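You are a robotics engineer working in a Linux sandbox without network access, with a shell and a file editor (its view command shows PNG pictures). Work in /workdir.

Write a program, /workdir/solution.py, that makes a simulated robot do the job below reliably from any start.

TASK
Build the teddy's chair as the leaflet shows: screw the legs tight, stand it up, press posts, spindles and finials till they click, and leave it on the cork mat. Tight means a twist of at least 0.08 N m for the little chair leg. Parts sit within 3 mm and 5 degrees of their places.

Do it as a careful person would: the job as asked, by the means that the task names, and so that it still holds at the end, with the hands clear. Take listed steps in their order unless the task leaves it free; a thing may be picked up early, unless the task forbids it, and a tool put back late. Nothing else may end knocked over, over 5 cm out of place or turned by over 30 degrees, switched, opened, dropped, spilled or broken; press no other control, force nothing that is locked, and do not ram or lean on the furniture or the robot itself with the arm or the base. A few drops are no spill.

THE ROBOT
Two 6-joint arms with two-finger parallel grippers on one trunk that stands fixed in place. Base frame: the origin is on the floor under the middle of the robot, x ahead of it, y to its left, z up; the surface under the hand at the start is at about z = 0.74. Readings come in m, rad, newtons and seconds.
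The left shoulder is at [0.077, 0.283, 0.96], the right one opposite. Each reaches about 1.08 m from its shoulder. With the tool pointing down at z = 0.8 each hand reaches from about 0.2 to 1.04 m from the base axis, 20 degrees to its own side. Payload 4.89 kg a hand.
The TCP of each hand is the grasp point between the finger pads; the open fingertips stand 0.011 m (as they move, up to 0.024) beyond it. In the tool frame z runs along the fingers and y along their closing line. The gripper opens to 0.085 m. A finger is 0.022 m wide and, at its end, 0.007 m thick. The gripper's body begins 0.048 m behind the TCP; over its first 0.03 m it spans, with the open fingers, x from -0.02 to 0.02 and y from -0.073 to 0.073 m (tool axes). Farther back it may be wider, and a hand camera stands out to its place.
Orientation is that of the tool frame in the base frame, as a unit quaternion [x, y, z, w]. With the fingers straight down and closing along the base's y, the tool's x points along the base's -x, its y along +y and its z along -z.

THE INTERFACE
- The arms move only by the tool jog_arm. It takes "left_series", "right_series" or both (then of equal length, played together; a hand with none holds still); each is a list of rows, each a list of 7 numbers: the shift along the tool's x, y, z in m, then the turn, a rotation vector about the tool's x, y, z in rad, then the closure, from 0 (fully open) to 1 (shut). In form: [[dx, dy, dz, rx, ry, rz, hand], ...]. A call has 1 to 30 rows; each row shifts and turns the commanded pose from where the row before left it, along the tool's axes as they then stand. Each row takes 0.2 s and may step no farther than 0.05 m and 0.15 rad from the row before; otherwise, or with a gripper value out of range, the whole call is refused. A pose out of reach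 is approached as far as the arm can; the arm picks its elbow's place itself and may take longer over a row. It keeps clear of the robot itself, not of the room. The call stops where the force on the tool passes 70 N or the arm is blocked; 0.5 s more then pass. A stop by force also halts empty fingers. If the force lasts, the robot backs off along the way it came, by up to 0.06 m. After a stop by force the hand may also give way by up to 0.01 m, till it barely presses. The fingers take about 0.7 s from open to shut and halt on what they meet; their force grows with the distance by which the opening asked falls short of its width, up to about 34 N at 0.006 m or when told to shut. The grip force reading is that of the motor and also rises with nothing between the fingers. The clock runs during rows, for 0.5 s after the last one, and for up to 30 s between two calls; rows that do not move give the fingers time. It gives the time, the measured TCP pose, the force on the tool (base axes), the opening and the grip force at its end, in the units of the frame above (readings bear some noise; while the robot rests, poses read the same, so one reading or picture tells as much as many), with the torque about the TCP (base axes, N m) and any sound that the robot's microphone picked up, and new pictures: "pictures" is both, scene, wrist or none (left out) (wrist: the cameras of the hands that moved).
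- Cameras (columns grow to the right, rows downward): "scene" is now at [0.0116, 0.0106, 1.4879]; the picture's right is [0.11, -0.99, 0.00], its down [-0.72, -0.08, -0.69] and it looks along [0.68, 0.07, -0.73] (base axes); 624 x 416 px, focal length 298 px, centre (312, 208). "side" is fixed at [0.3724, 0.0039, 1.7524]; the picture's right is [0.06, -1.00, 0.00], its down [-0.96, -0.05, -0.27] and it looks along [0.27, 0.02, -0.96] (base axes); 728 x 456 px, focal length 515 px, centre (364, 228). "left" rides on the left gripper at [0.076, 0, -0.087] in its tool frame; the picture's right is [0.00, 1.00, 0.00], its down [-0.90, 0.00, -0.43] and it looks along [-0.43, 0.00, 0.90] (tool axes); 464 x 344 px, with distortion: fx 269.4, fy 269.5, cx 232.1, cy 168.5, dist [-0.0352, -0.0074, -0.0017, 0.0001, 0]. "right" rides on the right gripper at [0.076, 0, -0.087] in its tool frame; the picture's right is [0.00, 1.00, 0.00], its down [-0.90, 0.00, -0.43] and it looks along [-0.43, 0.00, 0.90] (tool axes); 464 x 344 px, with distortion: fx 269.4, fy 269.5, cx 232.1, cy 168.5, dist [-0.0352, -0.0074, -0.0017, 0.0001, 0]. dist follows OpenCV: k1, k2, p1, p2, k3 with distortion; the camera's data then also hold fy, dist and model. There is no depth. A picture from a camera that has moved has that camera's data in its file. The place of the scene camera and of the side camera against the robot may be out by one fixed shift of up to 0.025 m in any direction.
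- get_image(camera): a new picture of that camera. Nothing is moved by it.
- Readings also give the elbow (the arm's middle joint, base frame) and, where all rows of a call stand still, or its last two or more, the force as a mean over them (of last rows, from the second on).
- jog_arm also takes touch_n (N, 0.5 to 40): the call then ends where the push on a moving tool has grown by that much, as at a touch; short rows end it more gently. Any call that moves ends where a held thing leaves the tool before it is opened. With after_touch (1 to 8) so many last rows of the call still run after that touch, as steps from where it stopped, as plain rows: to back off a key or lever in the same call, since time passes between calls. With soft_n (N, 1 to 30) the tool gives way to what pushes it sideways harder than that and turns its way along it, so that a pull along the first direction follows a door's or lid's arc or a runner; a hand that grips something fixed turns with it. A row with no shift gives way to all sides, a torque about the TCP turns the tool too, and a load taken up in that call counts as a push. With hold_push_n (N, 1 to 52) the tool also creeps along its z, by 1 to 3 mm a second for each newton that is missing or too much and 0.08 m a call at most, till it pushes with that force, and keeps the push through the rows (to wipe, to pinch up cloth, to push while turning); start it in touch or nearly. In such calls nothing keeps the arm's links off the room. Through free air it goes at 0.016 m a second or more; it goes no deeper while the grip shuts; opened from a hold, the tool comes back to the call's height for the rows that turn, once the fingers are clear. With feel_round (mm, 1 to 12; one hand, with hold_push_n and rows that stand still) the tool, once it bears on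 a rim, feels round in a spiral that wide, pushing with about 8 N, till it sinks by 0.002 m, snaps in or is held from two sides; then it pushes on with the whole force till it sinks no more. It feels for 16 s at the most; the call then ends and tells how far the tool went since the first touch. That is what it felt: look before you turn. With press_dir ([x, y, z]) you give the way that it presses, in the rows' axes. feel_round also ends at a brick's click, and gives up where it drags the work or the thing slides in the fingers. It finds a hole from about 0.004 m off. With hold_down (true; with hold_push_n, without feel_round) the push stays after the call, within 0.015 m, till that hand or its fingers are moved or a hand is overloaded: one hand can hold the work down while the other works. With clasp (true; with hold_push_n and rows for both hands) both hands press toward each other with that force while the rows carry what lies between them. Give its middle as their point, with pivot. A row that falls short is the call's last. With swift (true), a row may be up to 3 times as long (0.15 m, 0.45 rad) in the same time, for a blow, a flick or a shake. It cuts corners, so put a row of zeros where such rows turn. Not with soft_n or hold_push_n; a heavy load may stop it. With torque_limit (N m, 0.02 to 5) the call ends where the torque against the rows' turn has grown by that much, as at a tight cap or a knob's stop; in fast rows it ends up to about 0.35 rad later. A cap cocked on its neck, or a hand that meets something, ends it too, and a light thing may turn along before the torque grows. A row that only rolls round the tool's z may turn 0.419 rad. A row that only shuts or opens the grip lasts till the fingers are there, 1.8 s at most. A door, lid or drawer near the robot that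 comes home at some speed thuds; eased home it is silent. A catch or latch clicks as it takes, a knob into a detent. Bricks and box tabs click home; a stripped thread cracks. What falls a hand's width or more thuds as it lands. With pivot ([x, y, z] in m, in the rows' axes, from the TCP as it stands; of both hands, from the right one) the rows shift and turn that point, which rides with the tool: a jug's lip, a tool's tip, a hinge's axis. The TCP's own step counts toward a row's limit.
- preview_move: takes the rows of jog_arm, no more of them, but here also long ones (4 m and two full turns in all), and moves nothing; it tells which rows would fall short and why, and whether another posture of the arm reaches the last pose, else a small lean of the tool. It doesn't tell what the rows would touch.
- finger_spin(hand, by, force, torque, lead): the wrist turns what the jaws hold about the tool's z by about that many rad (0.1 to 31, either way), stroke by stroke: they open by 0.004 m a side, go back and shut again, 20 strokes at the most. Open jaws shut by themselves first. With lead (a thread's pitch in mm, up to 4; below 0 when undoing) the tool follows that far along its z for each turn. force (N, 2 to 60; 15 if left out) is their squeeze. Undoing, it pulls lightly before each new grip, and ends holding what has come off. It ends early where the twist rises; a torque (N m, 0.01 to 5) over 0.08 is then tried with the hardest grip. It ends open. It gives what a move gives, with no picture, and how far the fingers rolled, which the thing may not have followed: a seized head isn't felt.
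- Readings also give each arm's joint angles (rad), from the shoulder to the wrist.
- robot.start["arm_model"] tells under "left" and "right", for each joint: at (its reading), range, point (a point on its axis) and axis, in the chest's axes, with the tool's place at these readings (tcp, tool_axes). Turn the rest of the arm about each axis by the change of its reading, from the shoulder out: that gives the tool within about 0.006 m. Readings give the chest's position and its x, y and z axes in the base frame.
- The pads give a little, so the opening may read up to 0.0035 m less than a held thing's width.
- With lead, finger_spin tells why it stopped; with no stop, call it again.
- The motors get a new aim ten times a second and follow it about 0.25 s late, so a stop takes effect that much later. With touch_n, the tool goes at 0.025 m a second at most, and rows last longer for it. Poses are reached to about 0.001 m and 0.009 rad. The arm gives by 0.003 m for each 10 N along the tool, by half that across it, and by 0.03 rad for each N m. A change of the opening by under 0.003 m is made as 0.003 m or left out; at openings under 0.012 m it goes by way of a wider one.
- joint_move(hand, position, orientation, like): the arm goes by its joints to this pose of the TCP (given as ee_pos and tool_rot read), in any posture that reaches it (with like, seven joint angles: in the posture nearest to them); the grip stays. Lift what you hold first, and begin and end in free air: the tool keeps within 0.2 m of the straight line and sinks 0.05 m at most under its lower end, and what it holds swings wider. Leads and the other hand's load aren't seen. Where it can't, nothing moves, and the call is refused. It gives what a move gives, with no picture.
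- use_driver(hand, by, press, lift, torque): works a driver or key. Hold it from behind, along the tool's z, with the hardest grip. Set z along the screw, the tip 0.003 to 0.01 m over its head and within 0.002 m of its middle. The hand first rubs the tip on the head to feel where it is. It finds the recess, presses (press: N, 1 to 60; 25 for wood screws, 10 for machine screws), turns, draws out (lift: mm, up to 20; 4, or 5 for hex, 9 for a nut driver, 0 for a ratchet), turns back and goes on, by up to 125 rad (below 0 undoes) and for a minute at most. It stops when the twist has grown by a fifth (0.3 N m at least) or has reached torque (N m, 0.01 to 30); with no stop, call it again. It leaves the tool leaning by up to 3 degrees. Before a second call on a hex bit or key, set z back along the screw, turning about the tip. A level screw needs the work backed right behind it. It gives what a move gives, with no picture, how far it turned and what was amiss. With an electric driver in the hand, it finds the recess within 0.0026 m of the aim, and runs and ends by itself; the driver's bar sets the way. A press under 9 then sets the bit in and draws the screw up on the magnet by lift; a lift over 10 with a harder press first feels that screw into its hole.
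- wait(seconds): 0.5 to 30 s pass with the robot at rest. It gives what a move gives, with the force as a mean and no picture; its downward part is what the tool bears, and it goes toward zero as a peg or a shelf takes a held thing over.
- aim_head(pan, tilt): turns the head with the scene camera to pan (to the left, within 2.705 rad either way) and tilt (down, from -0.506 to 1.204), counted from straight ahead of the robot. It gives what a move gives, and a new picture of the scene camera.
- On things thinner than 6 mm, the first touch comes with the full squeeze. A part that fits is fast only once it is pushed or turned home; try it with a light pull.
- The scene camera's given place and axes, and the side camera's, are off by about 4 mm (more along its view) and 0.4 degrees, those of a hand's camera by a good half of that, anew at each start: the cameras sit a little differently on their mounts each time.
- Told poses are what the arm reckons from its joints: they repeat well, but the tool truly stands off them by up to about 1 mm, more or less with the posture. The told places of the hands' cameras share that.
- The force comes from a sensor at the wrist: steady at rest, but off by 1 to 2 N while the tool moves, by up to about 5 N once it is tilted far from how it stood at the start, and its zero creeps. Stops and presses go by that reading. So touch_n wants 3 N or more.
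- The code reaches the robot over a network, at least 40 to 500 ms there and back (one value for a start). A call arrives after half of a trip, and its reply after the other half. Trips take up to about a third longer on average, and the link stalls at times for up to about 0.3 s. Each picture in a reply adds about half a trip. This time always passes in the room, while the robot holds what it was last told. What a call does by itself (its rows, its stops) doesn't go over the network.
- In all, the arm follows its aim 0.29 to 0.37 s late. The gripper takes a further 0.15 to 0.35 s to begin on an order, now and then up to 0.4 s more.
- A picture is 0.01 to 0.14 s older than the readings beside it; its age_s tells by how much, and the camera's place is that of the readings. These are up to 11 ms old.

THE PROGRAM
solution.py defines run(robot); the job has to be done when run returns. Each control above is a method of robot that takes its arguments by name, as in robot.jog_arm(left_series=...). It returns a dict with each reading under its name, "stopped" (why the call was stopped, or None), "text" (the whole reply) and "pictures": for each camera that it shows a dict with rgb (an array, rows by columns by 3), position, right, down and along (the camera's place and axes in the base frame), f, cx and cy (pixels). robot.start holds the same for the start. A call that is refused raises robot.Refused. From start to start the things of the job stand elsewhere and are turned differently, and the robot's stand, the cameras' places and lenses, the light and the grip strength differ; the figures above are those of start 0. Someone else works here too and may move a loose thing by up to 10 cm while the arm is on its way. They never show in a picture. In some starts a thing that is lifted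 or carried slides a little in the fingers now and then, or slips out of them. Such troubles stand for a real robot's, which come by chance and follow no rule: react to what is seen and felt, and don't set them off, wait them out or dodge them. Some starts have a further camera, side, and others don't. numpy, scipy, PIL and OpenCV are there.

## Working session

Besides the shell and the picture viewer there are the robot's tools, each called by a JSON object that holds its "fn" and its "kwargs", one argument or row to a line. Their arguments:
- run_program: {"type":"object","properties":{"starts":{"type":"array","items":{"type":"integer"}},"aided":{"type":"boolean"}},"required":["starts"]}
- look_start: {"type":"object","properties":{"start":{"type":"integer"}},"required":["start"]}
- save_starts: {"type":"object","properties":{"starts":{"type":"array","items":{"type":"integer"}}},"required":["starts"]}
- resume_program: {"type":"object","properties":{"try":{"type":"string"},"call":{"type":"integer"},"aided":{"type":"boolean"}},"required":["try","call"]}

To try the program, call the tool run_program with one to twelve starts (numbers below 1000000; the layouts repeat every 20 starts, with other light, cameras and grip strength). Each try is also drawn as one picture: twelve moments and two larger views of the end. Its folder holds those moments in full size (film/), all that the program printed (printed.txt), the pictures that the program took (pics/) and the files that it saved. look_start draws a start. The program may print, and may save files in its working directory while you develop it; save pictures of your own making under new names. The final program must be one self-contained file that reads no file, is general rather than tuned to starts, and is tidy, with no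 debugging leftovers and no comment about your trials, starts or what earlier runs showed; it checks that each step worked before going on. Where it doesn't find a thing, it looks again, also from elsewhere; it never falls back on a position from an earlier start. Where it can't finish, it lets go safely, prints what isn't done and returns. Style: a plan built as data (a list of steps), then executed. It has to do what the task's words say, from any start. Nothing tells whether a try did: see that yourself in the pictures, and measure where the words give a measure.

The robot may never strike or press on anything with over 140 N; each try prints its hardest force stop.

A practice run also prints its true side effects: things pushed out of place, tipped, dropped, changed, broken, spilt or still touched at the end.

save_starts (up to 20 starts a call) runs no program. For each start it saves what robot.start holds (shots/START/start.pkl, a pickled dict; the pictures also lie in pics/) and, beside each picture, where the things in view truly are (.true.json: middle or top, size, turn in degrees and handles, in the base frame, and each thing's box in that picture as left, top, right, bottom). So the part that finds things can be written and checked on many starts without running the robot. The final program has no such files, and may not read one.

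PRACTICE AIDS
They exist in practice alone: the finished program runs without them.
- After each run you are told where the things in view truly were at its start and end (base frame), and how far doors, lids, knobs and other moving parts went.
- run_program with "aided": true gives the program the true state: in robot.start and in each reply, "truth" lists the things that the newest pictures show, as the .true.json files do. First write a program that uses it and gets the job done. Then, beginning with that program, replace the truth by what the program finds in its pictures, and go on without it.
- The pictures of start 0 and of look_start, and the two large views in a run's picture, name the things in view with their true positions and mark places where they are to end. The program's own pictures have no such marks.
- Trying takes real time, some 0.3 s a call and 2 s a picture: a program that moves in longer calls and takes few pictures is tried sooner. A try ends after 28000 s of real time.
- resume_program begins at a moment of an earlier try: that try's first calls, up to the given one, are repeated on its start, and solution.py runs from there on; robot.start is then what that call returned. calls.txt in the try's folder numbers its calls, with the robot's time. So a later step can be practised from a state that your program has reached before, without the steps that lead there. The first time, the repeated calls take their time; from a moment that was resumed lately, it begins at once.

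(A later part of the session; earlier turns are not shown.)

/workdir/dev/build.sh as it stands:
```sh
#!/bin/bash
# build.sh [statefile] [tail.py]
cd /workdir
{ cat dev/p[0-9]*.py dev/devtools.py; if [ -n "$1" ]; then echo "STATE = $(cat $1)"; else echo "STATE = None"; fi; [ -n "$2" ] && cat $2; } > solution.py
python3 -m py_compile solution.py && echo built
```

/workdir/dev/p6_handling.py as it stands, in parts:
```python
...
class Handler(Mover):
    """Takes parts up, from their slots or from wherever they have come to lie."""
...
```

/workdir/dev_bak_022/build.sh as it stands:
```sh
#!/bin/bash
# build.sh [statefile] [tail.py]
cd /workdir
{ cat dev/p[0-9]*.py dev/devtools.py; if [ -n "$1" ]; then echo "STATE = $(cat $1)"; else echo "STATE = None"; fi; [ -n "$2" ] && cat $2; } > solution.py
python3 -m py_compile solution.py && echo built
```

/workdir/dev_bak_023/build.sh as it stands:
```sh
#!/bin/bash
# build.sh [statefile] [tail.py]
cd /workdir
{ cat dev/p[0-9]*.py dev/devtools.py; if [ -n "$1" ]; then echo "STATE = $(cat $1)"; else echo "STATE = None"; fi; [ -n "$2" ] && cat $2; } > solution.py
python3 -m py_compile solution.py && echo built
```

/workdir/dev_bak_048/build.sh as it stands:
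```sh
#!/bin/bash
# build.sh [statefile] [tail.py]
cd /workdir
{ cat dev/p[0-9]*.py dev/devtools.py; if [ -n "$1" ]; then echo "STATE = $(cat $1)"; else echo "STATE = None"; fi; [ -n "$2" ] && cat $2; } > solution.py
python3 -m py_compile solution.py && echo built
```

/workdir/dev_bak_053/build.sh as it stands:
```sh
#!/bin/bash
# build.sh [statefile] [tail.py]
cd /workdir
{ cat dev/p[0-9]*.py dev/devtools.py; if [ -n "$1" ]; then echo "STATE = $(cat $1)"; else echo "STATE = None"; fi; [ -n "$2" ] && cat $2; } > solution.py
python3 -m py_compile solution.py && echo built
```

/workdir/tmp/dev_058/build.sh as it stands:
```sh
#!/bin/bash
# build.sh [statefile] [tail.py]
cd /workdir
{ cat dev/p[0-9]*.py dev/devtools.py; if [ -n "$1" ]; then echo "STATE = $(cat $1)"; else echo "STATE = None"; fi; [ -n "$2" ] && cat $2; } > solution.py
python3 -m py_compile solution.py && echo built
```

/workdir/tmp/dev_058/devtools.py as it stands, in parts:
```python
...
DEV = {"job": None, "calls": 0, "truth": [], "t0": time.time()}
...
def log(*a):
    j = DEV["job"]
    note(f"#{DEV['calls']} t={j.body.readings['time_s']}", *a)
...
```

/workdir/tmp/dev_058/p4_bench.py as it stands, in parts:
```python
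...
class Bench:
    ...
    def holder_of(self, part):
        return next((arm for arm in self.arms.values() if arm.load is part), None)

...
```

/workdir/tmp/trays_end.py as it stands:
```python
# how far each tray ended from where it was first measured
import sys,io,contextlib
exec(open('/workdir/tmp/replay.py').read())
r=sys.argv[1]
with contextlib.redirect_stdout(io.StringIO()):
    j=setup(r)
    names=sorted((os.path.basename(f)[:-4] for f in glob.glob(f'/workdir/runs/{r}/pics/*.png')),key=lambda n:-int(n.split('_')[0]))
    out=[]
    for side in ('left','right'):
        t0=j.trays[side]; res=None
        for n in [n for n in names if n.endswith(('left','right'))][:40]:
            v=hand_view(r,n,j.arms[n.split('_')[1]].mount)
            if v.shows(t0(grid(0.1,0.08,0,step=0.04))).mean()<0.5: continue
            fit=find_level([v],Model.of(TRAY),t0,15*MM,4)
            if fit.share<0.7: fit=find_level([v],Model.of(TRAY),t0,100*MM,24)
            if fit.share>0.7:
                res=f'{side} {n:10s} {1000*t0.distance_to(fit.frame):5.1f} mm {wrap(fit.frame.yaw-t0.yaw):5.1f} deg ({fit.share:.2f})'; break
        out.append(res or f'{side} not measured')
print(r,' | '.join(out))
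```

```bash
cd /workdir && cat > tmp/tail_blind.py <<'E'
_locate = Handler.locate
DEV["blind"] = set(range(16))
def _blind(self, part, grip):
    frame = _locate(self, part, grip)
    k = self.parts.index(part)
    if k in DEV["blind"]:
        DEV["blind"].discard(k); log("INJECT blind", k); return None
    return frame
Handler.locate = _blind
E
bash dev/build.sh "" tmp/tail_blind.py
```

```text
built
```

{"fn": "run_program", "kwargs": {
  "starts": [89,84],
  "aided": true
}}

```text
start 89: the program ran to its end; ended at 1690 s after 704 calls; force stops 0; side effects: none; picture: runs/059_start89/film.png
truly, at the start (base frame, m): cork mat top [0.708, -0.089, 0.744], turned -76.0 degrees; little chair seat middle [0.708, -0.089, 0.753], turned 104.0 degrees; armrest middle [0.801, 0.18, 0.773], turned -78.0 degrees; armrest middle [0.695, 0.247, 0.773], turned 12.0 degrees; top rail middle [0.63, -0.405, 0.777], turned -90.0 degrees; little chair leg middle [0.814, 0.308, 0.818], turned -78.0 degrees; little chair leg middle [0.828, 0.245, 0.818], turned -78.0 degrees; little chair leg middle [0.751, 0.295, 0.818], turned -78.0 degrees; little chair leg middle [0.764, 0.231, 0.818], turned -78.0 degrees; back post middle [0.81, -0.345, 0.824], turned -90.0 degrees; back post middle [0.81, -0.465, 0.824], turned -90.0 degrees; short arm post middle [0.695, -0.345, 0.789], turned -90.0 degrees; short arm post middle [0.695, -0.465, 0.789], turned -90.0 degrees; back spindle middle [0.753, -0.345, 0.821], turned -90.0 degrees; back spindle middle [0.78, -0.405, 0.821], turned -90.0 degrees; back spindle middle [0.753, -0.465, 0.821], turned -90.0 degrees
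truly, at the end (base frame, m): cork mat top [0.709, -0.089, 0.744], turned -76.0 degrees; little chair seat middle [0.7, -0.073, 0.878], turned 78.0 degrees; armrest middle [0.708, -0.007, 0.952], turned 78.0 degrees; armrest middle [0.679, -0.136, 0.952], turned 78.0 degrees; top rail middle [0.644, -0.061, 1.029], turned 78.0 degrees; little chair leg middle [0.669, -0.017, 0.811], turned 113.0 degrees; little chair leg middle [0.731, -0.129, 0.811], turned 111.0 degrees; little chair leg middle [0.649, -0.111, 0.811], turned 110.0 degrees; little chair leg middle [0.751, -0.035, 0.811], turned 110.0 degrees; back post middle [0.657, 0.004, 0.951], turned 33.0 degrees; back post middle [0.629, -0.125, 0.951], turned -64.0 degrees; short arm post middle [0.748, -0.016, 0.916], turned -57.0 degrees; short arm post middle [0.72, -0.145, 0.916], turned -154.0 degrees; back spindle middle [0.65, -0.03, 0.949], turned 103.0 degrees; back spindle middle [0.637, -0.092, 0.949], turned 123.0 degrees; back spindle middle [0.643, -0.061, 0.949], turned 123.0 degrees
The chair is built and stands on the mat.

start 84: the program ran to its end; ended at 1800 s after 746 calls; force stops 0; side effects: none; picture: runs/059_start84/film.png
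truly, at the start (base frame, m): cork mat top [0.757, -0.058, 0.744], turned -112.0 degrees; little chair seat middle [0.757, -0.058, 0.753], turned 68.0 degrees; armrest middle [0.759, 0.193, 0.773], turned -85.0 degrees; armrest middle [0.661, 0.272, 0.773], turned 5.0 degrees; top rail middle [0.63, -0.405, 0.777], turned -90.0 degrees; little chair leg middle [0.787, 0.319, 0.818], turned -85.0 degrees; little chair leg middle [0.793, 0.254, 0.818], turned -85.0 degrees; little chair leg middle [0.722, 0.313, 0.818], turned -85.0 degrees; little chair leg middle [0.728, 0.248, 0.818], turned -85.0 degrees; back post middle [0.81, -0.345, 0.824], turned -90.0 degrees; back post middle [0.81, -0.465, 0.824], turned -90.0 degrees; short arm post middle [0.695, -0.345, 0.789], turned -90.0 degrees; short arm post middle [0.695, -0.465, 0.789], turned -90.0 degrees; back spindle middle [0.753, -0.345, 0.821], turned -90.0 degrees; back spindle middle [0.78, -0.405, 0.821], turned -90.0 degrees; back spindle middle [0.753, -0.465, 0.821], turned -90.0 degrees
truly, at the end (base frame, m): cork mat top [0.759, -0.059, 0.744], turned -112.0 degrees; little chair seat middle [0.754, -0.041, 0.878], turned 62.0 degrees; armrest middle [0.779, 0.021, 0.952], turned 61.0 degrees; armrest middle [0.717, -0.095, 0.952], turned 62.0 degrees; top rail middle [0.703, -0.013, 1.029], turned -118.0 degrees; little chair leg middle [0.739, 0.022, 0.811], turned 95.0 degrees; little chair leg middle [0.768, -0.103, 0.811], turned 95.0 degrees; little chair leg middle [0.694, -0.063, 0.811], turned 96.0 degrees; little chair leg middle [0.813, -0.018, 0.811], turned 99.0 degrees; back post middle [0.734, 0.045, 0.951], turned 17.0 degrees; back post middle [0.671, -0.071, 0.951],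 turned -80.0 degrees; short arm post middle [0.816, 0.001, 0.916], turned -58.0 degrees; short arm post middle [0.753, -0.115, 0.916], turned -177.0 degrees; back spindle middle [0.718, 0.015, 0.949], turned 95.0 degrees; back spindle middle [0.687, -0.041, 0.949], turned 107.0 degrees; back spindle middle [0.703, -0.013, 0.949], turned 92.0 degrees
press in part 12 (spindle): the spindle did not go in
The chair is built and stands on the mat.
```

```bash
cd /workdir && cp tmp/clean_058.py solution.py; for r in 059_start89 059_start84; do OMP_NUM_THREADS=1 python3 tmp/trays_end.py $r & done; wait; for r in 059_start89 059_start84; do echo == $r; grep -E "STEP|INJECT|closely|close|grasp|nudge|did not|TRUEPART|TRUEHELD" runs/$r/log.txt | cut -c1-210 | head -120; done
```

```text
059_start84 left 805_right    2.9 mm  -0.3 deg (0.87) | right 805_right    2.1 mm   0.1 deg (1.00)
059_start89 left 760_right    0.2 mm   0.0 deg (0.95) | right 760_right    0.5 mm  -0.0 deg (0.81)
== 059_start89
#0 t=0.0 STEP 0 find the mat and the trays
#3 t=6.2 STEP 1 set up the right camera
#16 t=41.4 STEP 2 find the right tray
#18 t=49.8 STEP 3 set up the left camera
#32 t=86.6 STEP 4 find the left tray
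#34 t=96.0 STEP 5 screw in part 1 (leg)
#36 t=99.5 INJECT blind 0
#42 t=110.7 closely left Fit(frame=[765.  230.6 759.5] mm, yaw -167.60, tilt 0.08, share=0.7525252525252525, shares=array([0.75]))
    TRUEPART [(array([-1.03,  0.52,  0.49]), -78.0, 180)] mine [765.03 230.48 817.51] [ 0. -0.  1.] 0
#42 t=110.7 grasp 1.8 left lean 0 [ 0.  0. 85.] [-0. -0. -1.] [ 0.  0. 24.] (-117.61487614799137, 0.1856762403192158)
    TRUEHELD [(array([-0.36,  0.45,  0.31]), 179)] seat [(array([ 0.54,  0.76, -9.  ]), -0.5, 180)]
#92 t=218.0 STEP 6 bring the seat within reach
#92 t=218.0 STEP 7 screw in part 2 (leg)
#94 t=224.2 INJECT blind 1
#100 t=235.4 closely left Fit(frame=[751.  294.2 759.8] mm, yaw -167.63, tilt 0.15, share=0.7864077669902912, shares=array([0.79]))
    TRUEPART [(array([-0.14,  0.87,  0.18]), -78.0, 180)] mine [751.14 294.13 817.82] [ 0. -0.  1.] 0
#100 t=235.4 grasp 1.8 left lean 0 [ 0.  0. 85.] [-0. -0. -1.] [ 0.  0. 24.] (-122.77829612860448, 0.21311691210981454)
    TRUEHELD [(array([ 0.16, -0.96, -0.69]), 178)] seat [(array([-0.75, -0.76, -9.  ]), 0.3, 180)]
#143 t=336.9 STEP 8 screw in part 3 (leg)
#145 t=343.1 INJECT blind 2
#151 t=354.7 closely left Fit(frame=[828.6 244.4 759.7] mm, yaw -167.66, tilt 0.17, share=0.8059701492537313, shares=array([0.81]))
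    TRUEPART [(array([-0.42,  0.54,  0.32]), -78.0, 180)] mine [828.42 244.46 817.68] [-0.  0.  1.] 0
#151 t=354.7 grasp 1.8 left lean 0 [ 0.  0. 85.] [-0. -0. -1.] [ 0.  0. 24.] (-119.13165003112005, 0.1277706763876173)
    TRUEHELD [] seat [(array([ 0.91,  1.41, -9.  ]), -0.6, 180)]
#196 t=459.9 STEP 9 screw in part 4 (leg)
#198 t=466.1 INJECT blind 3
#204 t=478.1 closely left Fit(frame=[814.6 307.9 759.6] mm, yaw -167.66, tilt 0.16, share=0.6834170854271356, shares=array([0.68]))
    TRUEPART [(array([-0.48,  0.01,  0.4 ]), -78.0, 180)] mine [814.48 307.99 817.6 ] [-0.  0.  1.] 0
#204 t=478.1 grasp 1.8 left lean 0 [ 0.  0. 85.] [-0. -0. -1.] [ 0.  0. 24.] (-123.84935520856152, 0.1529166533963433)
    TRUEHELD [(array([-0.01,  0.3 ,  0.01]), 179)] seat [(array([-0.03, -0.19, -9.  ]), 0.3, 180)]
#253 t=581.9 STEP 10 stand the chair up
#291 t=679.6 STEP 11 press in part 5 (back post)
#293 t=684.4 INJECT blind 4
#299 t=698.0 closely right Fit(frame=[ 809.7 -345.   760.3] mm, yaw 179.97, tilt 0.07, share=0.824390243902439, shares=array([0.82]))
    TRUEPART [(array([ 0.22, -0.03, -0.27]), -90.0, 0)] mine [ 809.78 -344.97  824.27] [0. 0. 1.] 0
#299 t=698.0 grasp 1.7 right lean 0 [ 0.  0. 97.] [-0. -0. -1.] [ 0.  0. 24.] (-131.01824712027954, 0.15971903360130868)
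    TRUEHELD [(array([ 0.16, -0.05,  0.8 ]), 0)] seat [(array([-0.16, -0.18, -9.  ]), 0.5, 0)]
#320 t=744.4 STEP 12 press in part 6 (back post)
#322 t=749.7 INJECT blind 5
#328 t=766.3 closely right Fit(frame=[ 810.2 -465.5  759.6] mm, yaw 179.99, tilt 0.17, share=0.8781725888324873, shares=array([0.88]))
    TRUEPART [(array([0.02, 0.4 , 0.41]), -90.0, 0)] mine [ 809.98 -465.4   823.59] [-0.  0.  1.] 0
#328 t=766.3 grasp 1.7 right lean 0 [-0.  0. 97.] [ 0. -0. -1.] [ 0.  0. 24.] (-25.814878986876565, 0.16165211560351833)
    TRUEHELD [(array([-0.37,  0.04,  0.7 ]), 0)] seat [(array([-0.13, -0.23, -9.  ]), 0.4, 0)]
#349 t=821.7 STEP 13 press in part 7 (short post)
#351 t=826.6 INJECT blind 6
#357 t=844.0 closely right Fit(frame=[ 694.8 -344.9  760.1] mm, yaw 179.94, tilt 0.24, share=0.85, shares=array([0.85]))
    TRUEPART [(array([ 0.08, -0.06, -0.05]), -90.0, 0)] mine [ 694.92 -344.94  789.05] [ 0. -0.  1.] 0
#357 t=844.0 grasp 1.8 right lean 0 [ 0.  0. 42.] [-0. -0. -1.] [ 0.  0. 24.] (-130.32854310734487, 0.28407615567678446)
    TRUEHELD [(array([0.42, 0.24, 0.7 ]), 0)] seat [(array([ 0.38, -0.44, -9.  ]), -0.6, 0)]
#375 t=891.0 STEP 14 press in part 8 (short post)
#377 t=897.6 INJECT blind 7
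#383 t=914.9 closely right Fit(frame=[ 695.2 -465.4  759.8] mm, yaw -179.95, tilt 0.08, share=0.8300653594771242, shares=array([0.83]))
    TRUEPART [(array([-0.22,  0.35,  0.17]), -90.0, 0)] mine [ 695.22 -465.35  788.83] [-0.  0.  1.] 0
#383 t=914.9 grasp 1.8 right lean 0 [ 0. -0. 42.] [-0.  0. -1.] [ 0.  0. 24.] (156.63474300148476, 0.2867977524865064)
    TRUEHELD [(array([ 0.4 ,  0.02, -0.1 ]), 0)] seat [(array([-0.03,  0.02, -9.  ]), -0.2, 0)]
#403 t=967.3 STEP 15 put on part 9 (armrest)
#406 t=976.1 INJECT blind 8
#413 t=998.1 closely left Fit(frame=[694.9 246.6 777.4] mm, yaw -77.50, tilt 177.69, share=0.8719512195121951, shares=array([0.86, 0.  , 0.  , 0.88]))
    TRUEPART [(array([0.31, 0.5 , 0.56]), 12.0, 0)] mine [694.69 246.5  772.44] [-0.22  0.98 -0.01] 178
#413 t=998.1 grasp 1.2 left lean 0 [ 0.  0. 19.] [ 0.  0. -1.] [0. 0. 6.] (-73.3412424455371, 0.26712151384761984)
    TRUEHELD [(array([ 0.64,  0.73, -1.06]), 0)] seat [(array([ 0.62, -0.33, -9.  ]), 0.0, 0)]
    TRUEHELD [(array([ 0.84,  0.55, -0.26]), 0)] seat [(array([ 0.5 ,  0.42, -9.  ]), -0.1, 0)]
#473 t=1097.2 STEP 16 put on part 10 (armrest)
#476 t=1105.9 INJECT blind 9
#484 t=1130.5 closely left Fit(frame=[801.4 179.5 767.9] mm, yaw 12.36, tilt 1.09, share=0.7961783439490446, shares=array([0.79, 1.  , 0.78, 0.33]))
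    TRUEPART [(array([-0.43,  0.63,  0.09]), -78.0, 0)] mine [801.43 179.37 772.91] [0.98 0.21 0.  ] 1
#484 t=1130.5 grasp 1.2 left lean 0 [ 0.  0. 19.] [ 0.  0. -1.] [0. 0. 6.] (-159.0369619853823, 0.14437243392706434)
    TRUEHELD [(array([0.52, 0.68, 0.02]), 0)] seat [(array([-0.5 ,  0.42, -9.  ]), -0.1, 0)]
    TRUEHELD [(array([1.  , 0.98, 0.4 ]), 1)] seat [(array([-0.52,  0.76, -9.  ]), 0.2, 0)]
#520 t=1201.9 STEP 17 press in part 11 (spindle)
#523 t=1210.2 INJECT blind 10
#529 t=1228.4 closely right Fit(frame=[ 752.8 -344.9  759.7] mm, yaw -180.00, tilt 0.04, share=0.9022988505747126, shares=array([0.9]))
    TRUEPART [(array([ 0.19, -0.02,  0.58]), -90.0, 0)] mine [ 752.81 -344.98  820.42] [ 0. -0.  1.] 0
#529 t=1228.4 grasp 1.7 right lean 0 [ 0.  0. 92.] [-0. -0. -1.] [ 0.  0. 24.] (-106.66412745728758, 0.21699158745166292)
    TRUEHELD [(array([ 0.21,  0.33, -1.15]), 0)] seat [(array([-0.52,  0.76, -9.  ]), 0.2, 0)]
#550 t=1282.6 STEP 18 press in part 12 (spindle)
#552 t=1288.0 INJECT blind 11
#558 t=1304.5 closely right Fit(frame=[ 753.1 -465.4  759.9] mm, yaw 179.95, tilt 0.17, share=0.8409090909090909, shares=array([0.84]))
    TRUEPART [(array([-0.07,  0.26,  0.38]), -90.0, 0)] mine [ 753.07 -465.26  820.62] [-0.  0.  1.] 0
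#558 t=1304.5 grasp 1.7 right lean 0 [ 0.  0. 92.] [-0. -0. -1.] [ 0.  0. 24.] (-120.77151186922582, 0.2195269323168273)
    TRUEHELD [(array([ 0.32, -0.38, -1.15]), 0)] seat [(array([-0.27, -0.12, -9.  ]), 0.3, 0)]
#582 t=1366.7 STEP 19 press in part 13 (spindle)
#584 t=1372.0 INJECT blind 12
#590 t=1388.4 closely right Fit(frame=[ 780.3 -405.1  759.8] mm, yaw -180.00, tilt 0.10, share=0.8218390804597702, shares=array([0.82]))
    TRUEPART [(array([-0.2 ,  0.04,  0.46]), -90.0, 0)] mine [ 780.2  -405.04  820.54] [-0.  0.  1.] 0
#590 t=1388.4 grasp 1.7 right lean 0 [ 0.  0. 92.] [-0. -0. -1.] [ 0.  0. 24.] (-126.00081111250724, 0.19384636634819685)
    TRUEHELD [(array([ 1.38, -0.06, -1.24]), 1)] seat [(array([ 0.8 , -0.25, -9.  ]), 0.3, 0)]
#611 t=1446.7 STEP 20 put on part 14 (top rail)
#614 t=1456.0 INJECT blind 13
#621 t=1477.0 closely right Fit(frame=[ 629.8 -404.9  785.9] mm, yaw 89.97, tilt 178.45, share=0.9908256880733946, shares=array([0.99, 0.  , 0.  ]))
    TRUEPART [(array([ 0.68, -0.16,  8.12]), -90.0, 0)] mine [ 629.32 -404.84  768.88] [-0. -1. -0.] 178
#621 t=1477.0 grasp 1.2 right lean 0 [ 0.  0. 27.] [ 0.  0. -1.] [0. 0. 6.] (-78.66766578444185, 0.3565222699540847)
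    TRUEHELD [(array([ 0.13, -0.33, -0.82]), 0)] seat [(array([ 0.62, -0.49, -9.  ]), 0.2, 0)]
#640 t=1526.8 STEP 21 press in part 15 (finial)
#643 t=1535.9 INJECT blind 14
#649 t=1555.2 closely left Fit(frame=[656.9 171.4 760.3] mm, yaw -167.65, tilt 0.28, share=0.9152542372881356, shares=array([0.92]))
    TRUEPART [] mine [656.92 171.43 772.52] [0. 0. 1.] 0
#649 t=1555.2 grasp 1.8 left lean 0 [ 0.  0. 26.] [-0. -0. -1.] [0. 0. 6.] (-111.39354815770761, 0.2788531085656103)
    TRUEHELD [] seat [(array([ 0.39, -0.32, -9.  ]), 0.3, 0)]
#668 t=1600.4 STEP 22 press in part 16 (finial)
#670 t=1606.3 INJECT blind 15
#677 t=1627.3 closely left Fit(frame=[638.  259.5 760.3] mm, yaw -167.61, tilt 0.28, share=0.8448275862068966, shares=array([0.84]))
    TRUEPART [] mine [637.92 259.42 772.58] [-0. -0.  1.] 0
#677 t=1627.3 grasp 1.8 left lean 0 [ 0.  0. 26.] [-0. -0. -1.] [0. 0. 6.] (-119.32757237326881, 0.32633772320953036)
    TRUEHELD [] seat [(array([ 0.15,  0.34, -9.  ]), 0.2, 0)]
#695 t=1670.0 STEP 23 look the chair over
== 059_start84
#0 t=0.0 STEP 0 find the mat and the trays
#3 t=5.6 STEP 1 set up the right camera
#16 t=42.2 STEP 2 find the right tray
#18 t=51.0 STEP 3 set up the left camera
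#32 t=86.2 STEP 4 find the left tray
#34 t=94.3 STEP 5 screw in part 1 (leg)
#36 t=98.0 INJECT blind 0
#42 t=110.0 closely left Fit(frame=[728.7 248.9 759.6] mm, yaw -174.76, tilt 0.21, share=0.9186602870813397, shares=array([0.92]))
    TRUEPART [(array([-0.62, -0.74,  0.39]), -85.0, 180)] mine [728.62 248.74 817.61] [-0. -0.  1.] 0
#42 t=110.0 grasp 1.8 left lean 0 [ 0.  0. 85.] [-0. -0. -1.] [ 0.  0. 24.] (-126.01645255078827, 0.2245195160735345)
    TRUEHELD [(array([-0.02, -0.38, -0.2 ]), 180)] seat [(array([-0.24, -0.22, -9.  ]), -0.1, 180)]
#83 t=208.4 STEP 6 bring the seat within reach
#83 t=208.4 STEP 7 screw in part 2 (leg)
#85 t=215.6 INJECT blind 1
#91 t=227.1 closely left Fit(frame=[722.6 313.4 759.5] mm, yaw -174.77, tilt 0.21, share=0.8620689655172413, shares=array([0.86]))
    TRUEPART [(array([-0.4 , -0.27,  0.46]), -85.0, 180)] mine [722.4  313.27 817.54] [-0. -0.  1.] 0
#91 t=227.1 grasp 1.8 left lean 0 [ 0.  0. 85.] [-0. -0. -1.] [ 0.  0. 24.] (-131.55379815756018, 0.24350809473936796)
    TRUEHELD [(array([-0.37, -0.27,  0.4 ]), 180)] seat [(array([-0.07, -1.18, -9.  ]), -0.1, 180)]
#141 t=337.7 STEP 8 screw in part 3 (leg)
#143 t=344.8 INJECT blind 2
#149 t=357.1 closely left Fit(frame=[793.3 254.9 759.5] mm, yaw -174.78, tilt 0.06, share=0.8693467336683417, shares=array([0.87]))
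    TRUEPART [(array([-0.28, -0.88,  0.52]), -85.0, 180)] mine [793.28 254.88 817.48] [-0. -0.  1.] 0
#149 t=357.1 grasp 1.8 left lean 0 [ 0.  0. 85.] [-0. -0. -1.] [ 0.  0. 24.] (-126.8204774861955, 0.16338338590018975)
    TRUEHELD [(array([-0.51,  0.22, -0.1 ]), 179)] seat [(array([ 0.04, -0.84, -9.  ]), -0.1, 180)]
#198 t=468.1 STEP 9 screw in part 4 (leg)
#200 t=475.1 INJECT blind 3
#207 t=494.8 closely left Fit(frame=[787.1 319.4 759.4] mm, yaw -174.76, tilt 0.14, share=0.8426395939086294, shares=array([0.84]))
    TRUEPART [(array([-0.12, -0.5 ,  0.59]), -85.0, 180)] mine [787.12 319.5  817.41] [0. 0. 1.] 0
#207 t=494.8 grasp 1.8 left lean 0 [ 0.  0. 85.] [-0. -0. -1.] [ 0.  0. 24.] (-131.8400497103905, 0.18072765516609357)
    TRUEHELD [(array([ 0.54,  0.12, -0.1 ]), 179)] seat [(array([-0.52, -0.29, -9.  ]), 0.6, 180)]
#256 t=600.8 STEP 10 stand the chair up
#293 t=699.7 STEP 11 press in part 5 (back post)
#295 t=703.0 INJECT blind 4
#301 t=717.4 closely right Fit(frame=[ 810.  -345.4  759.6] mm, yaw 179.81, tilt 0.28, share=0.8955223880597015, shares=array([0.9]))
    TRUEPART [(array([0.24, 0.24, 0.38]), -90.0, 0)] mine [ 809.76 -345.24  823.62] [-0.  0.  1.] 0
#301 t=717.4 grasp 1.7 right lean 0 [ 0.  0. 97.] [-0. -0. -1.] [ 0.  0. 24.] (-131.14802807800092, 0.15930861510268723)
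    TRUEHELD [(array([-0.08,  0.11,  0.3 ]), 0)] seat [(array([ 0.24, -0.02, -9.  ]), -0.1, 0)]
#324 t=768.5 STEP 12 press in part 6 (back post)
#326 t=774.1 INJECT blind 5
#332 t=791.2 closely right Fit(frame=[ 809.6 -465.6  759.6] mm, yaw 179.82, tilt 0.22, share=0.8615384615384616, shares=array([0.86]))
    TRUEPART [(array([0.27, 0.34, 0.42]), -90.0, 0)] mine [ 809.73 -465.34  823.58] [0. 0. 1.] 0
#332 t=791.2 grasp 1.7 right lean 0 [-0.  0. 97.] [ 0. -0. -1.] [ 0.  0. 24.] (-25.975852487166648, 0.16197904543519093)
    TRUEHELD [(array([-0.8 , -0.17,  0.8 ]), 0)] seat [(array([-0.4 , -0.24, -9.  ]), -0.2, 0)]
#353 t=848.2 STEP 13 press in part 7 (short post)
#355 t=853.6 INJECT blind 6
#361 t=871.6 closely right Fit(frame=[ 694.6 -345.2  760.4] mm, yaw 179.86, tilt 0.29, share=0.8895705521472392, shares=array([0.89]))
    TRUEPART [(array([ 0.31,  0.34, -0.37]), -90.0, 0)] mine [ 694.69 -345.34  789.37] [ 0. -0.  1.] 0
#361 t=871.6 grasp 1.8 right lean 0 [ 0.  0. 42.] [-0. -0. -1.] [ 0.  0. 24.] (-130.42663420832145, 0.28365552132323035)
    TRUEHELD [(array([-0.3 ,  0.04, -0.6 ]), 1)] seat [(array([ 0.54, -0.02, -9.  ]), 0.4, 0)]
#383 t=925.8 STEP 14 press in part 8 (short post)
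#385 t=932.9 INJECT blind 7
#391 t=950.7 closely right Fit(frame=[ 695.  -465.4  760. ] mm, yaw 179.88, tilt 0.16, share=0.7950310559006211, shares=array([0.8]))
    TRUEPART [(array([0.12, 0.4 , 0.05]), -90.0, 0)] mine [ 694.88 -465.4   788.95] [-0. -0.  1.] 0
#391 t=950.7 grasp 1.8 right lean 0 [ 0. -0. 42.] [-0.  0. -1.] [ 0.  0. 24.] (156.46656213249955, 0.2869606379961612)
    TRUEHELD [(array([-0.57,  0.26, -0.2 ]), 0)] seat [(array([-0.07,  0.09, -9.  ]), -0.5, 0)]
#423 t=1022.2 STEP 15 put on part 9 (armrest)
#426 t=1031.6 INJECT blind 8
#433 t=1054.0 closely left Fit(frame=[660.9 272.6 767.5] mm, yaw 95.25, tilt 0.18, share=0.9012738853503185, shares=array([0.88, 1.  , 1.  , 0.74]))
    TRUEPART [(array([ 0.12, -0.58,  0.54]), 5.0, 0)] mine [660.88 272.58 772.46] [-0.09  1.    0.  ] 0
#433 t=1054.0 grasp 1.2 left lean 0 [ 0.  0. 19.] [ 0.  0. -1.] [0. 0. 6.] (-82.81261209076446, 0.30686037579316605)
    TRUEHELD [(array([ 0.72, -0.58,  0.06]), 0)] seat [(array([-0.57,  0.61, -9.  ]), 0.7, 0)]
    TRUEHELD [(array([ 0.28, -0.48, -0.84]), 0)] seat [(array([-0.96, -0.23, -9.  ]), 0.3, 0)]
#465 t=1127.2 STEP 16 put on part 10 (armrest)
#468 t=1136.2 INJECT blind 9
#476 t=1161.6 closely left Fit(frame=[758.8 192.9 777.2] mm, yaw -174.79, tilt 177.02, share=0.9382716049382716, shares=array([0.92, 0.  , 0.  , 0.96]))
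    TRUEPART [(array([0.17, 0.4 , 0.78]), -85.0, 0)] mine [758.83 192.6  772.22] [ 1.    0.09 -0.  ] 177
#476 t=1161.6 grasp 1.7 left lean 3 [ 0.   0.  21.5] [ 0.  0. -1.] [0. 0. 6.] (-167.77229910543477, 0.19346867567529535)
    TRUEHELD [(array([ 0.43, -0.84, -0.59]), 2)] seat [(array([-0.96, -0.23, -9.  ]), 0.3, 0)]
    TRUEHELD [(array([ 0.36,  0.07, -0.39]), 2)] seat [(array([-0.75, -0.63, -9.  ]), 0.5, 0)]
#551 t=1285.2 STEP 17 press in part 11 (spindle)
#554 t=1293.9 INJECT blind 10
#560 t=1312.7 closely right Fit(frame=[ 753.3 -345.3  759.3] mm, yaw 179.86, tilt 0.40, share=0.9235294117647059, shares=array([0.92]))
    TRUEPART [(array([0.1 , 0.39, 0.97]), -90.0, 0)] mine [ 752.9  -345.39  820.03] [-0.01 -0.    1.  ] 0
#560 t=1312.7 grasp 1.7 right lean 0 [ 0.  0. 92.] [-0. -0. -1.] [ 0.  0. 24.] (-106.79159661705694, 0.21652021710685776)
    TRUEHELD [(array([-0.26,  0.8 , -0.85]), 0)] seat [(array([-0.75, -0.63, -9.  ]), 0.5, 0)]
#582 t=1369.2 STEP 18 press in part 12 (spindle)
#584 t=1374.9 INJECT blind 11
#590 t=1391.8 closely right Fit(frame=[ 752.7 -465.   759. ] mm, yaw 179.80, tilt 0.26, share=0.8421052631578947, shares=array([0.84]))
    TRUEPART [(array([0.1 , 0.12, 1.21]), -90.0, 0)] mine [ 752.9  -465.12  819.79] [ 0. -0.  1.] 0
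#590 t=1391.8 grasp 1.7 right lean 0 [ 0.  0. 92.] [-0. -0. -1.] [ 0.  0. 24.] (-120.90489460004233, 0.21959987621335786)
    TRUEHELD [(array([ 0.98,  0.72, 24.25]), 1)] seat [(array([ 0.01,  0.57, -9.  ]), 0.3, 0)]
press in part 12 (spindle): the spindle did not go in
    TRUEHELD [(array([1.64, 0.42, 1.14]), 0)] seat [(array([-0.3 ,  0.28, -9.  ]), 0.5, 0)]
#623 t=1473.8 STEP 19 press in part 13 (spindle)
#625 t=1479.1 INJECT blind 12
#631 t=1496.3 closely right Fit(frame=[ 779.9 -404.9  759.1] mm, yaw 179.78, tilt 0.36, share=0.8529411764705882, shares=array([0.85]))
    TRUEPART [(array([0.01, 0.29, 1.18]), -90.0, 0)] mine [ 779.99 -405.29  819.82] [ 0.   -0.01  1.  ] 0
#631 t=1496.3 grasp 1.7 right lean 0 [ 0.  0. 92.] [-0. -0. -1.] [ 0.  0. 24.] (-126.22894511444989, 0.19377769102103404)
    TRUEHELD [(array([ 0.05,  0.61, -0.55]), 0)] seat [(array([-0.21,  0.41, -9.  ]), 0.5, 0)]
#650 t=1550.3 STEP 20 put on part 14 (top rail)
#653 t=1559.4 INJECT blind 13
#660 t=1580.9 closely right Fit(frame=[ 629.7 -405.5  785.4] mm, yaw 89.79, tilt 178.61, share=0.9908256880733946, shares=array([0.99, 0.  , 0.  ]))
    TRUEPART [(array([0.76, 0.54, 8.57]), -90.0, 0)] mine [ 629.24 -405.54  768.43] [-0. -1.  0.] 179
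#660 t=1580.9 grasp 1.2 right lean 0 [ 0.  0. 27.] [ 0.  0. -1.] [0. 0. 6.] (101.21680362008993, 0.35669983682636375)
    TRUEHELD [(array([-0.34,  0.39, -0.3 ]), 0)] seat [(array([-0.2 ,  0.88, -9.  ]), 0.4, 0)]
#679 t=1626.0 STEP 21 press in part 15 (finial)
#682 t=1635.0 INJECT blind 14
#688 t=1654.7 closely left Fit(frame=[614.2 202.7 760. ] mm, yaw -174.77, tilt 0.53, share=0.89375, shares=array([0.89]))
    TRUEPART [] mine [614.3  202.79 772.27] [0.01 0.01 1.  ] 1
#688 t=1654.7 grasp 1.8 left lean 0 [ 0.  0. 26.] [-0. -0. -1.] [0. 0. 6.] (-120.74656692434193, 0.33061635550321095)
    TRUEHELD [] seat [(array([ 0.64,  0.82, -9.  ]), 0.4, 0)]
#707 t=1700.2 STEP 22 press in part 16 (finial)
#709 t=1706.3 INJECT blind 15
#716 t=1727.8 closely left Fit(frame=[605.7 292.4 760. ] mm, yaw -174.75, tilt 0.69, share=0.9, shares=array([0.9]))
    TRUEPART [] mine [605.79 292.5  772.3 ] [0.   0.01 1.  ] 1
#716 t=1727.8 grasp 1.8 left lean 0 [ 0.  0. 26.] [-0. -0. -1.] [0. 0. 6.] (-129.74809054465268, 0.3655783086104956)
    TRUEHELD [] seat [(array([ 0.13, -0.08, -9.  ]), 0.2, 0)]
#737 t=1777.6 STEP 23 look the chair over
```

View /workdir/runs/059_start84/film.png

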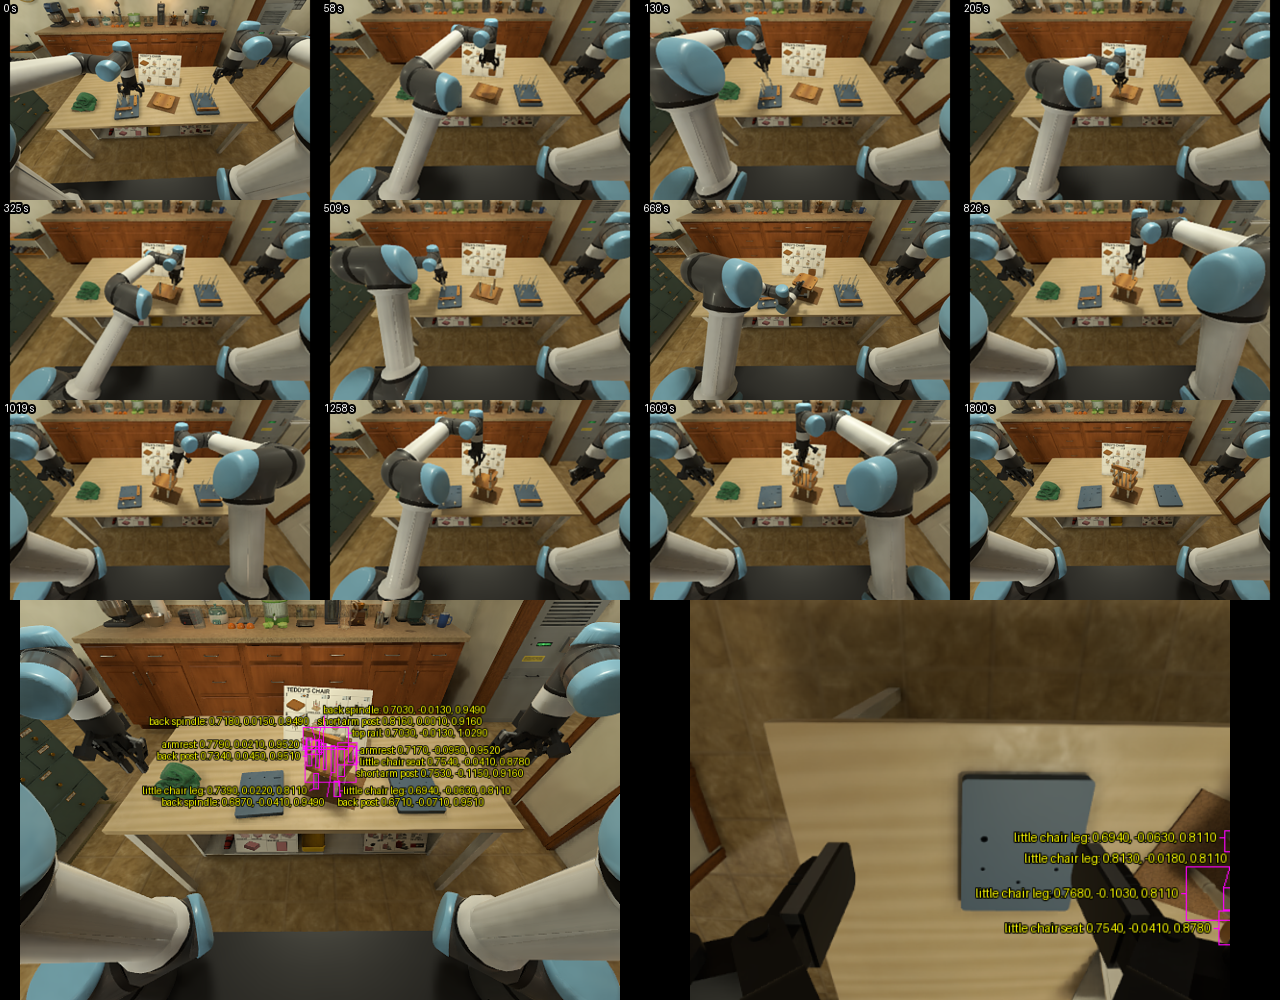

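```bash
cd /workdir && ls runs/059_start89/state_0291.txt && cat > tmp/tail_back.py <<'E'
_pick2 = Handler.pick
DEV["back"] = {4, 5, 6}
def _pick_and_spoil(self, part):
    _pick2(self, part)
    k = self.parts.index(part)
    if k in DEV["back"] and self.holder_of(part):
        DEV["back"].discard(k); log("INJECT misses", k); self.holder_of(part).misses = 3
Handler.pick = _pick_and_spoil
DEV["last"] = 13
E
bash dev/build.sh runs/059_start89/state_0291.txt tmp/tail_back.py; sed -n 290,292p runs/059_start89/calls.txt
```

```text
runs/059_start89/state_0291.txt
built
290 678.6 s jog_arm
291 679.6 s jog_arm
292 682.6 s jog_arm
```

{"fn": "resume_program", "kwargs": {
  "try": "059_start89",
  "call": 291,
  "aided": true
}}

```text
start 89: the program ran to its end; ended at 967 s after 114 calls; force stops 0; side effects: none; picture: runs/060_start89/film.png
truly, at the start (base frame, m): cork mat top [0.708, -0.089, 0.744], turned -76.0 degrees; little chair seat middle [0.708, -0.089, 0.753], turned 104.0 degrees; armrest middle [0.801, 0.18, 0.773], turned -78.0 degrees; armrest middle [0.695, 0.247, 0.773], turned 12.0 degrees; top rail middle [0.63, -0.405, 0.777], turned -90.0 degrees; little chair leg middle [0.814, 0.308, 0.818], turned -78.0 degrees; little chair leg middle [0.828, 0.245, 0.818], turned -78.0 degrees; little chair leg middle [0.751, 0.295, 0.818], turned -78.0 degrees; little chair leg middle [0.764, 0.231, 0.818], turned -78.0 degrees; back post middle [0.81, -0.345, 0.824], turned -90.0 degrees; back post middle [0.81, -0.465, 0.824], turned -90.0 degrees; short arm post middle [0.695, -0.345, 0.789], turned -90.0 degrees; short arm post middle [0.695, -0.465, 0.789], turned -90.0 degrees; back spindle middle [0.753, -0.345,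 0.821], turned -90.0 degrees; back spindle middle [0.78, -0.405, 0.821], turned -90.0 degrees; back spindle middle [0.753, -0.465, 0.821], turned -90.0 degrees
truly, at the end (base frame, m): cork mat top [0.709, -0.089, 0.744], turned -76.0 degrees; little chair seat middle [0.7, -0.073, 0.878], turned 79.0 degrees; armrest middle [0.801, 0.18, 0.773], turned -78.0 degrees; armrest middle [0.695, 0.247, 0.773], turned 12.0 degrees; top rail middle [0.63, -0.405, 0.777], turned -90.0 degrees; little chair leg middle [0.668, -0.017, 0.811], turned 114.0 degrees; little chair leg middle [0.732, -0.128, 0.811], turned 112.0 degrees; little chair leg middle [0.649, -0.111, 0.811], turned 111.0 degrees; little chair leg middle [0.75, -0.034, 0.811], turned 111.0 degrees; back post middle [0.656, 0.003, 0.951], turned 34.0 degrees; back post middle [0.63, -0.126, 0.951], turned -63.0 degrees; short arm post middle [0.747, -0.015, 0.916], turned -71.0 degrees; short arm post middle [0.695, -0.465, 0.789], turned -90.0 degrees; back spindle middle [0.753, -0.345, 0.821], turned -90.0 degrees; back spindle middle [0.78, -0.405, 0.821], turned -90.0 degrees; back spindle middle [0.753, -0.465, 0.821], turned -90.0 degrees
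```

```bash
cd /workdir; grep -E "STEP|INJECT|closely|grasp|nudge|aside|did not|TEXT|TRUEPART|TRUEHELD" runs/060_start89/log.txt | cut -c1-190; cat runs/060_start89/printed.txt; echo ----; python3 dev/final.py && python3 dev/lint.py solution.py; cp solution.py tmp/clean_061.py; md5sum solution.py; diff tmp/clean_058.py solution.py
```

```text
#291 t=679.6 STEP 11 press in part 5 (back post)
#298 t=692.7 INJECT misses 4
#308 t=720.2 closely right Fit(frame=[ 809.7 -345.1  759.3] mm, yaw 179.89, tilt 0.03, share=0.8963730569948186, shares=array([0.9]))
    TRUEPART [(array([0.31, 0.12, 0.65]), -90.0, 0)] mine [ 809.69 -345.12  823.35] [-0. -0.  1.] 0
#308 t=720.2 grasp 1.7 right lean 0 [ 0.  0. 97.] [-0. -0. -1.] [ 0.  0. 24.] (-131.05815120225364, 0.15982801589994533)
    TRUEHELD [(array([0.12, 0.28, 0.3 ]), 1)] seat [(array([-0.16, -0.18, -9.  ]), 0.5, 0)]
#323 t=759.8 TEXT heard: snap
#328 t=765.8 STEP 12 press in part 6 (back post)
#335 t=781.2 INJECT misses 5
#346 t=813.0 closely right Fit(frame=[ 810.2 -465.3  759.6] mm, yaw 179.77, tilt 0.26, share=0.8883248730964467, shares=array([0.89]))
    TRUEPART [(array([0.13, 0.28, 0.38]), -90.0, 0)] mine [ 809.87 -465.28  823.62] [-0.  0.  1.] 0
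#346 t=813.0 grasp 1.7 right lean 0 [-0.  0. 97.] [ 0. -0. -1.] [ 0.  0. 24.] (-25.903195766774267, 0.1623490018060465)
    TRUEHELD [(array([-0.2 , -0.18,  0.2 ]), 0)] seat [(array([-0.16, -0.23, -9.  ]), 0.4, 0)]
#366 t=865.7 TEXT heard: snap
#371 t=872.1 STEP 13 press in part 7 (short post)
#377 t=885.2 INJECT misses 6
#387 t=918.8 closely right Fit(frame=[ 710.3 -584.   752. ] mm, yaw -0.11, tilt 0.34, share=0.8315217391304348, shares=array([0.83]))
    TRUEPART [(array([-0.21,  0.13, -0.02]), 90.0, 0)] mine [ 710.21 -584.13  781.02] [-0.   -0.01  1.  ] 0
#387 t=918.8 grasp 1.2 right lean 0 [ 0.  0. 42.] [-0. -0. -1.] [0. 0. 6.] (85.7206892417879, 0.2537859867871529)
    TRUEHELD [(array([ 0.5 , -0.31,  0.02]), 0)] seat [(array([ 1.19, -0.15, -9.  ]), 0.3, 0)]
#401 t=961.8 TEXT heard: snap
----
attributes never read set()
/workdir/solution.py 2525 lines
unknown attributes set()
b82318972a03cb4801bd2614905058f5  solution.py
1691a1692
> DRAW = UP * 24 * MM
1852c1853
<                 part.stray, part.lost = self.frame_of(part), True
---
>                 part.stray = self.frame_of(part)
1861c1862
<         arm.slide(UP * 24 * MM, 6 * MM)
---
>         arm.slide(DRAW, 6 * MM)
1868a1870,1875
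>     def is_socketed(self, part, frame):
>         """Whether the part, at this frame, stands with its end in a hole of a tray or of the seat."""
>         boards = [self.seat_solid(), *self.floors()[2:]]
>         return (not part.kind.stands and abs(frame.axes[2, 2]) > 0.97
>                 and clearance(boards, frame(part.kind.line(48))) < -2 * MM)
> 
1889a1897
>             check(not self.is_socketed(part, frame), f"the {part.kind.name} stands where no hand gets at it")
1952a1961,1962
>             if self.is_socketed(part, frame):
>                 return [np.linspace(0, 1, 9)[:, None] * DRAW]
```

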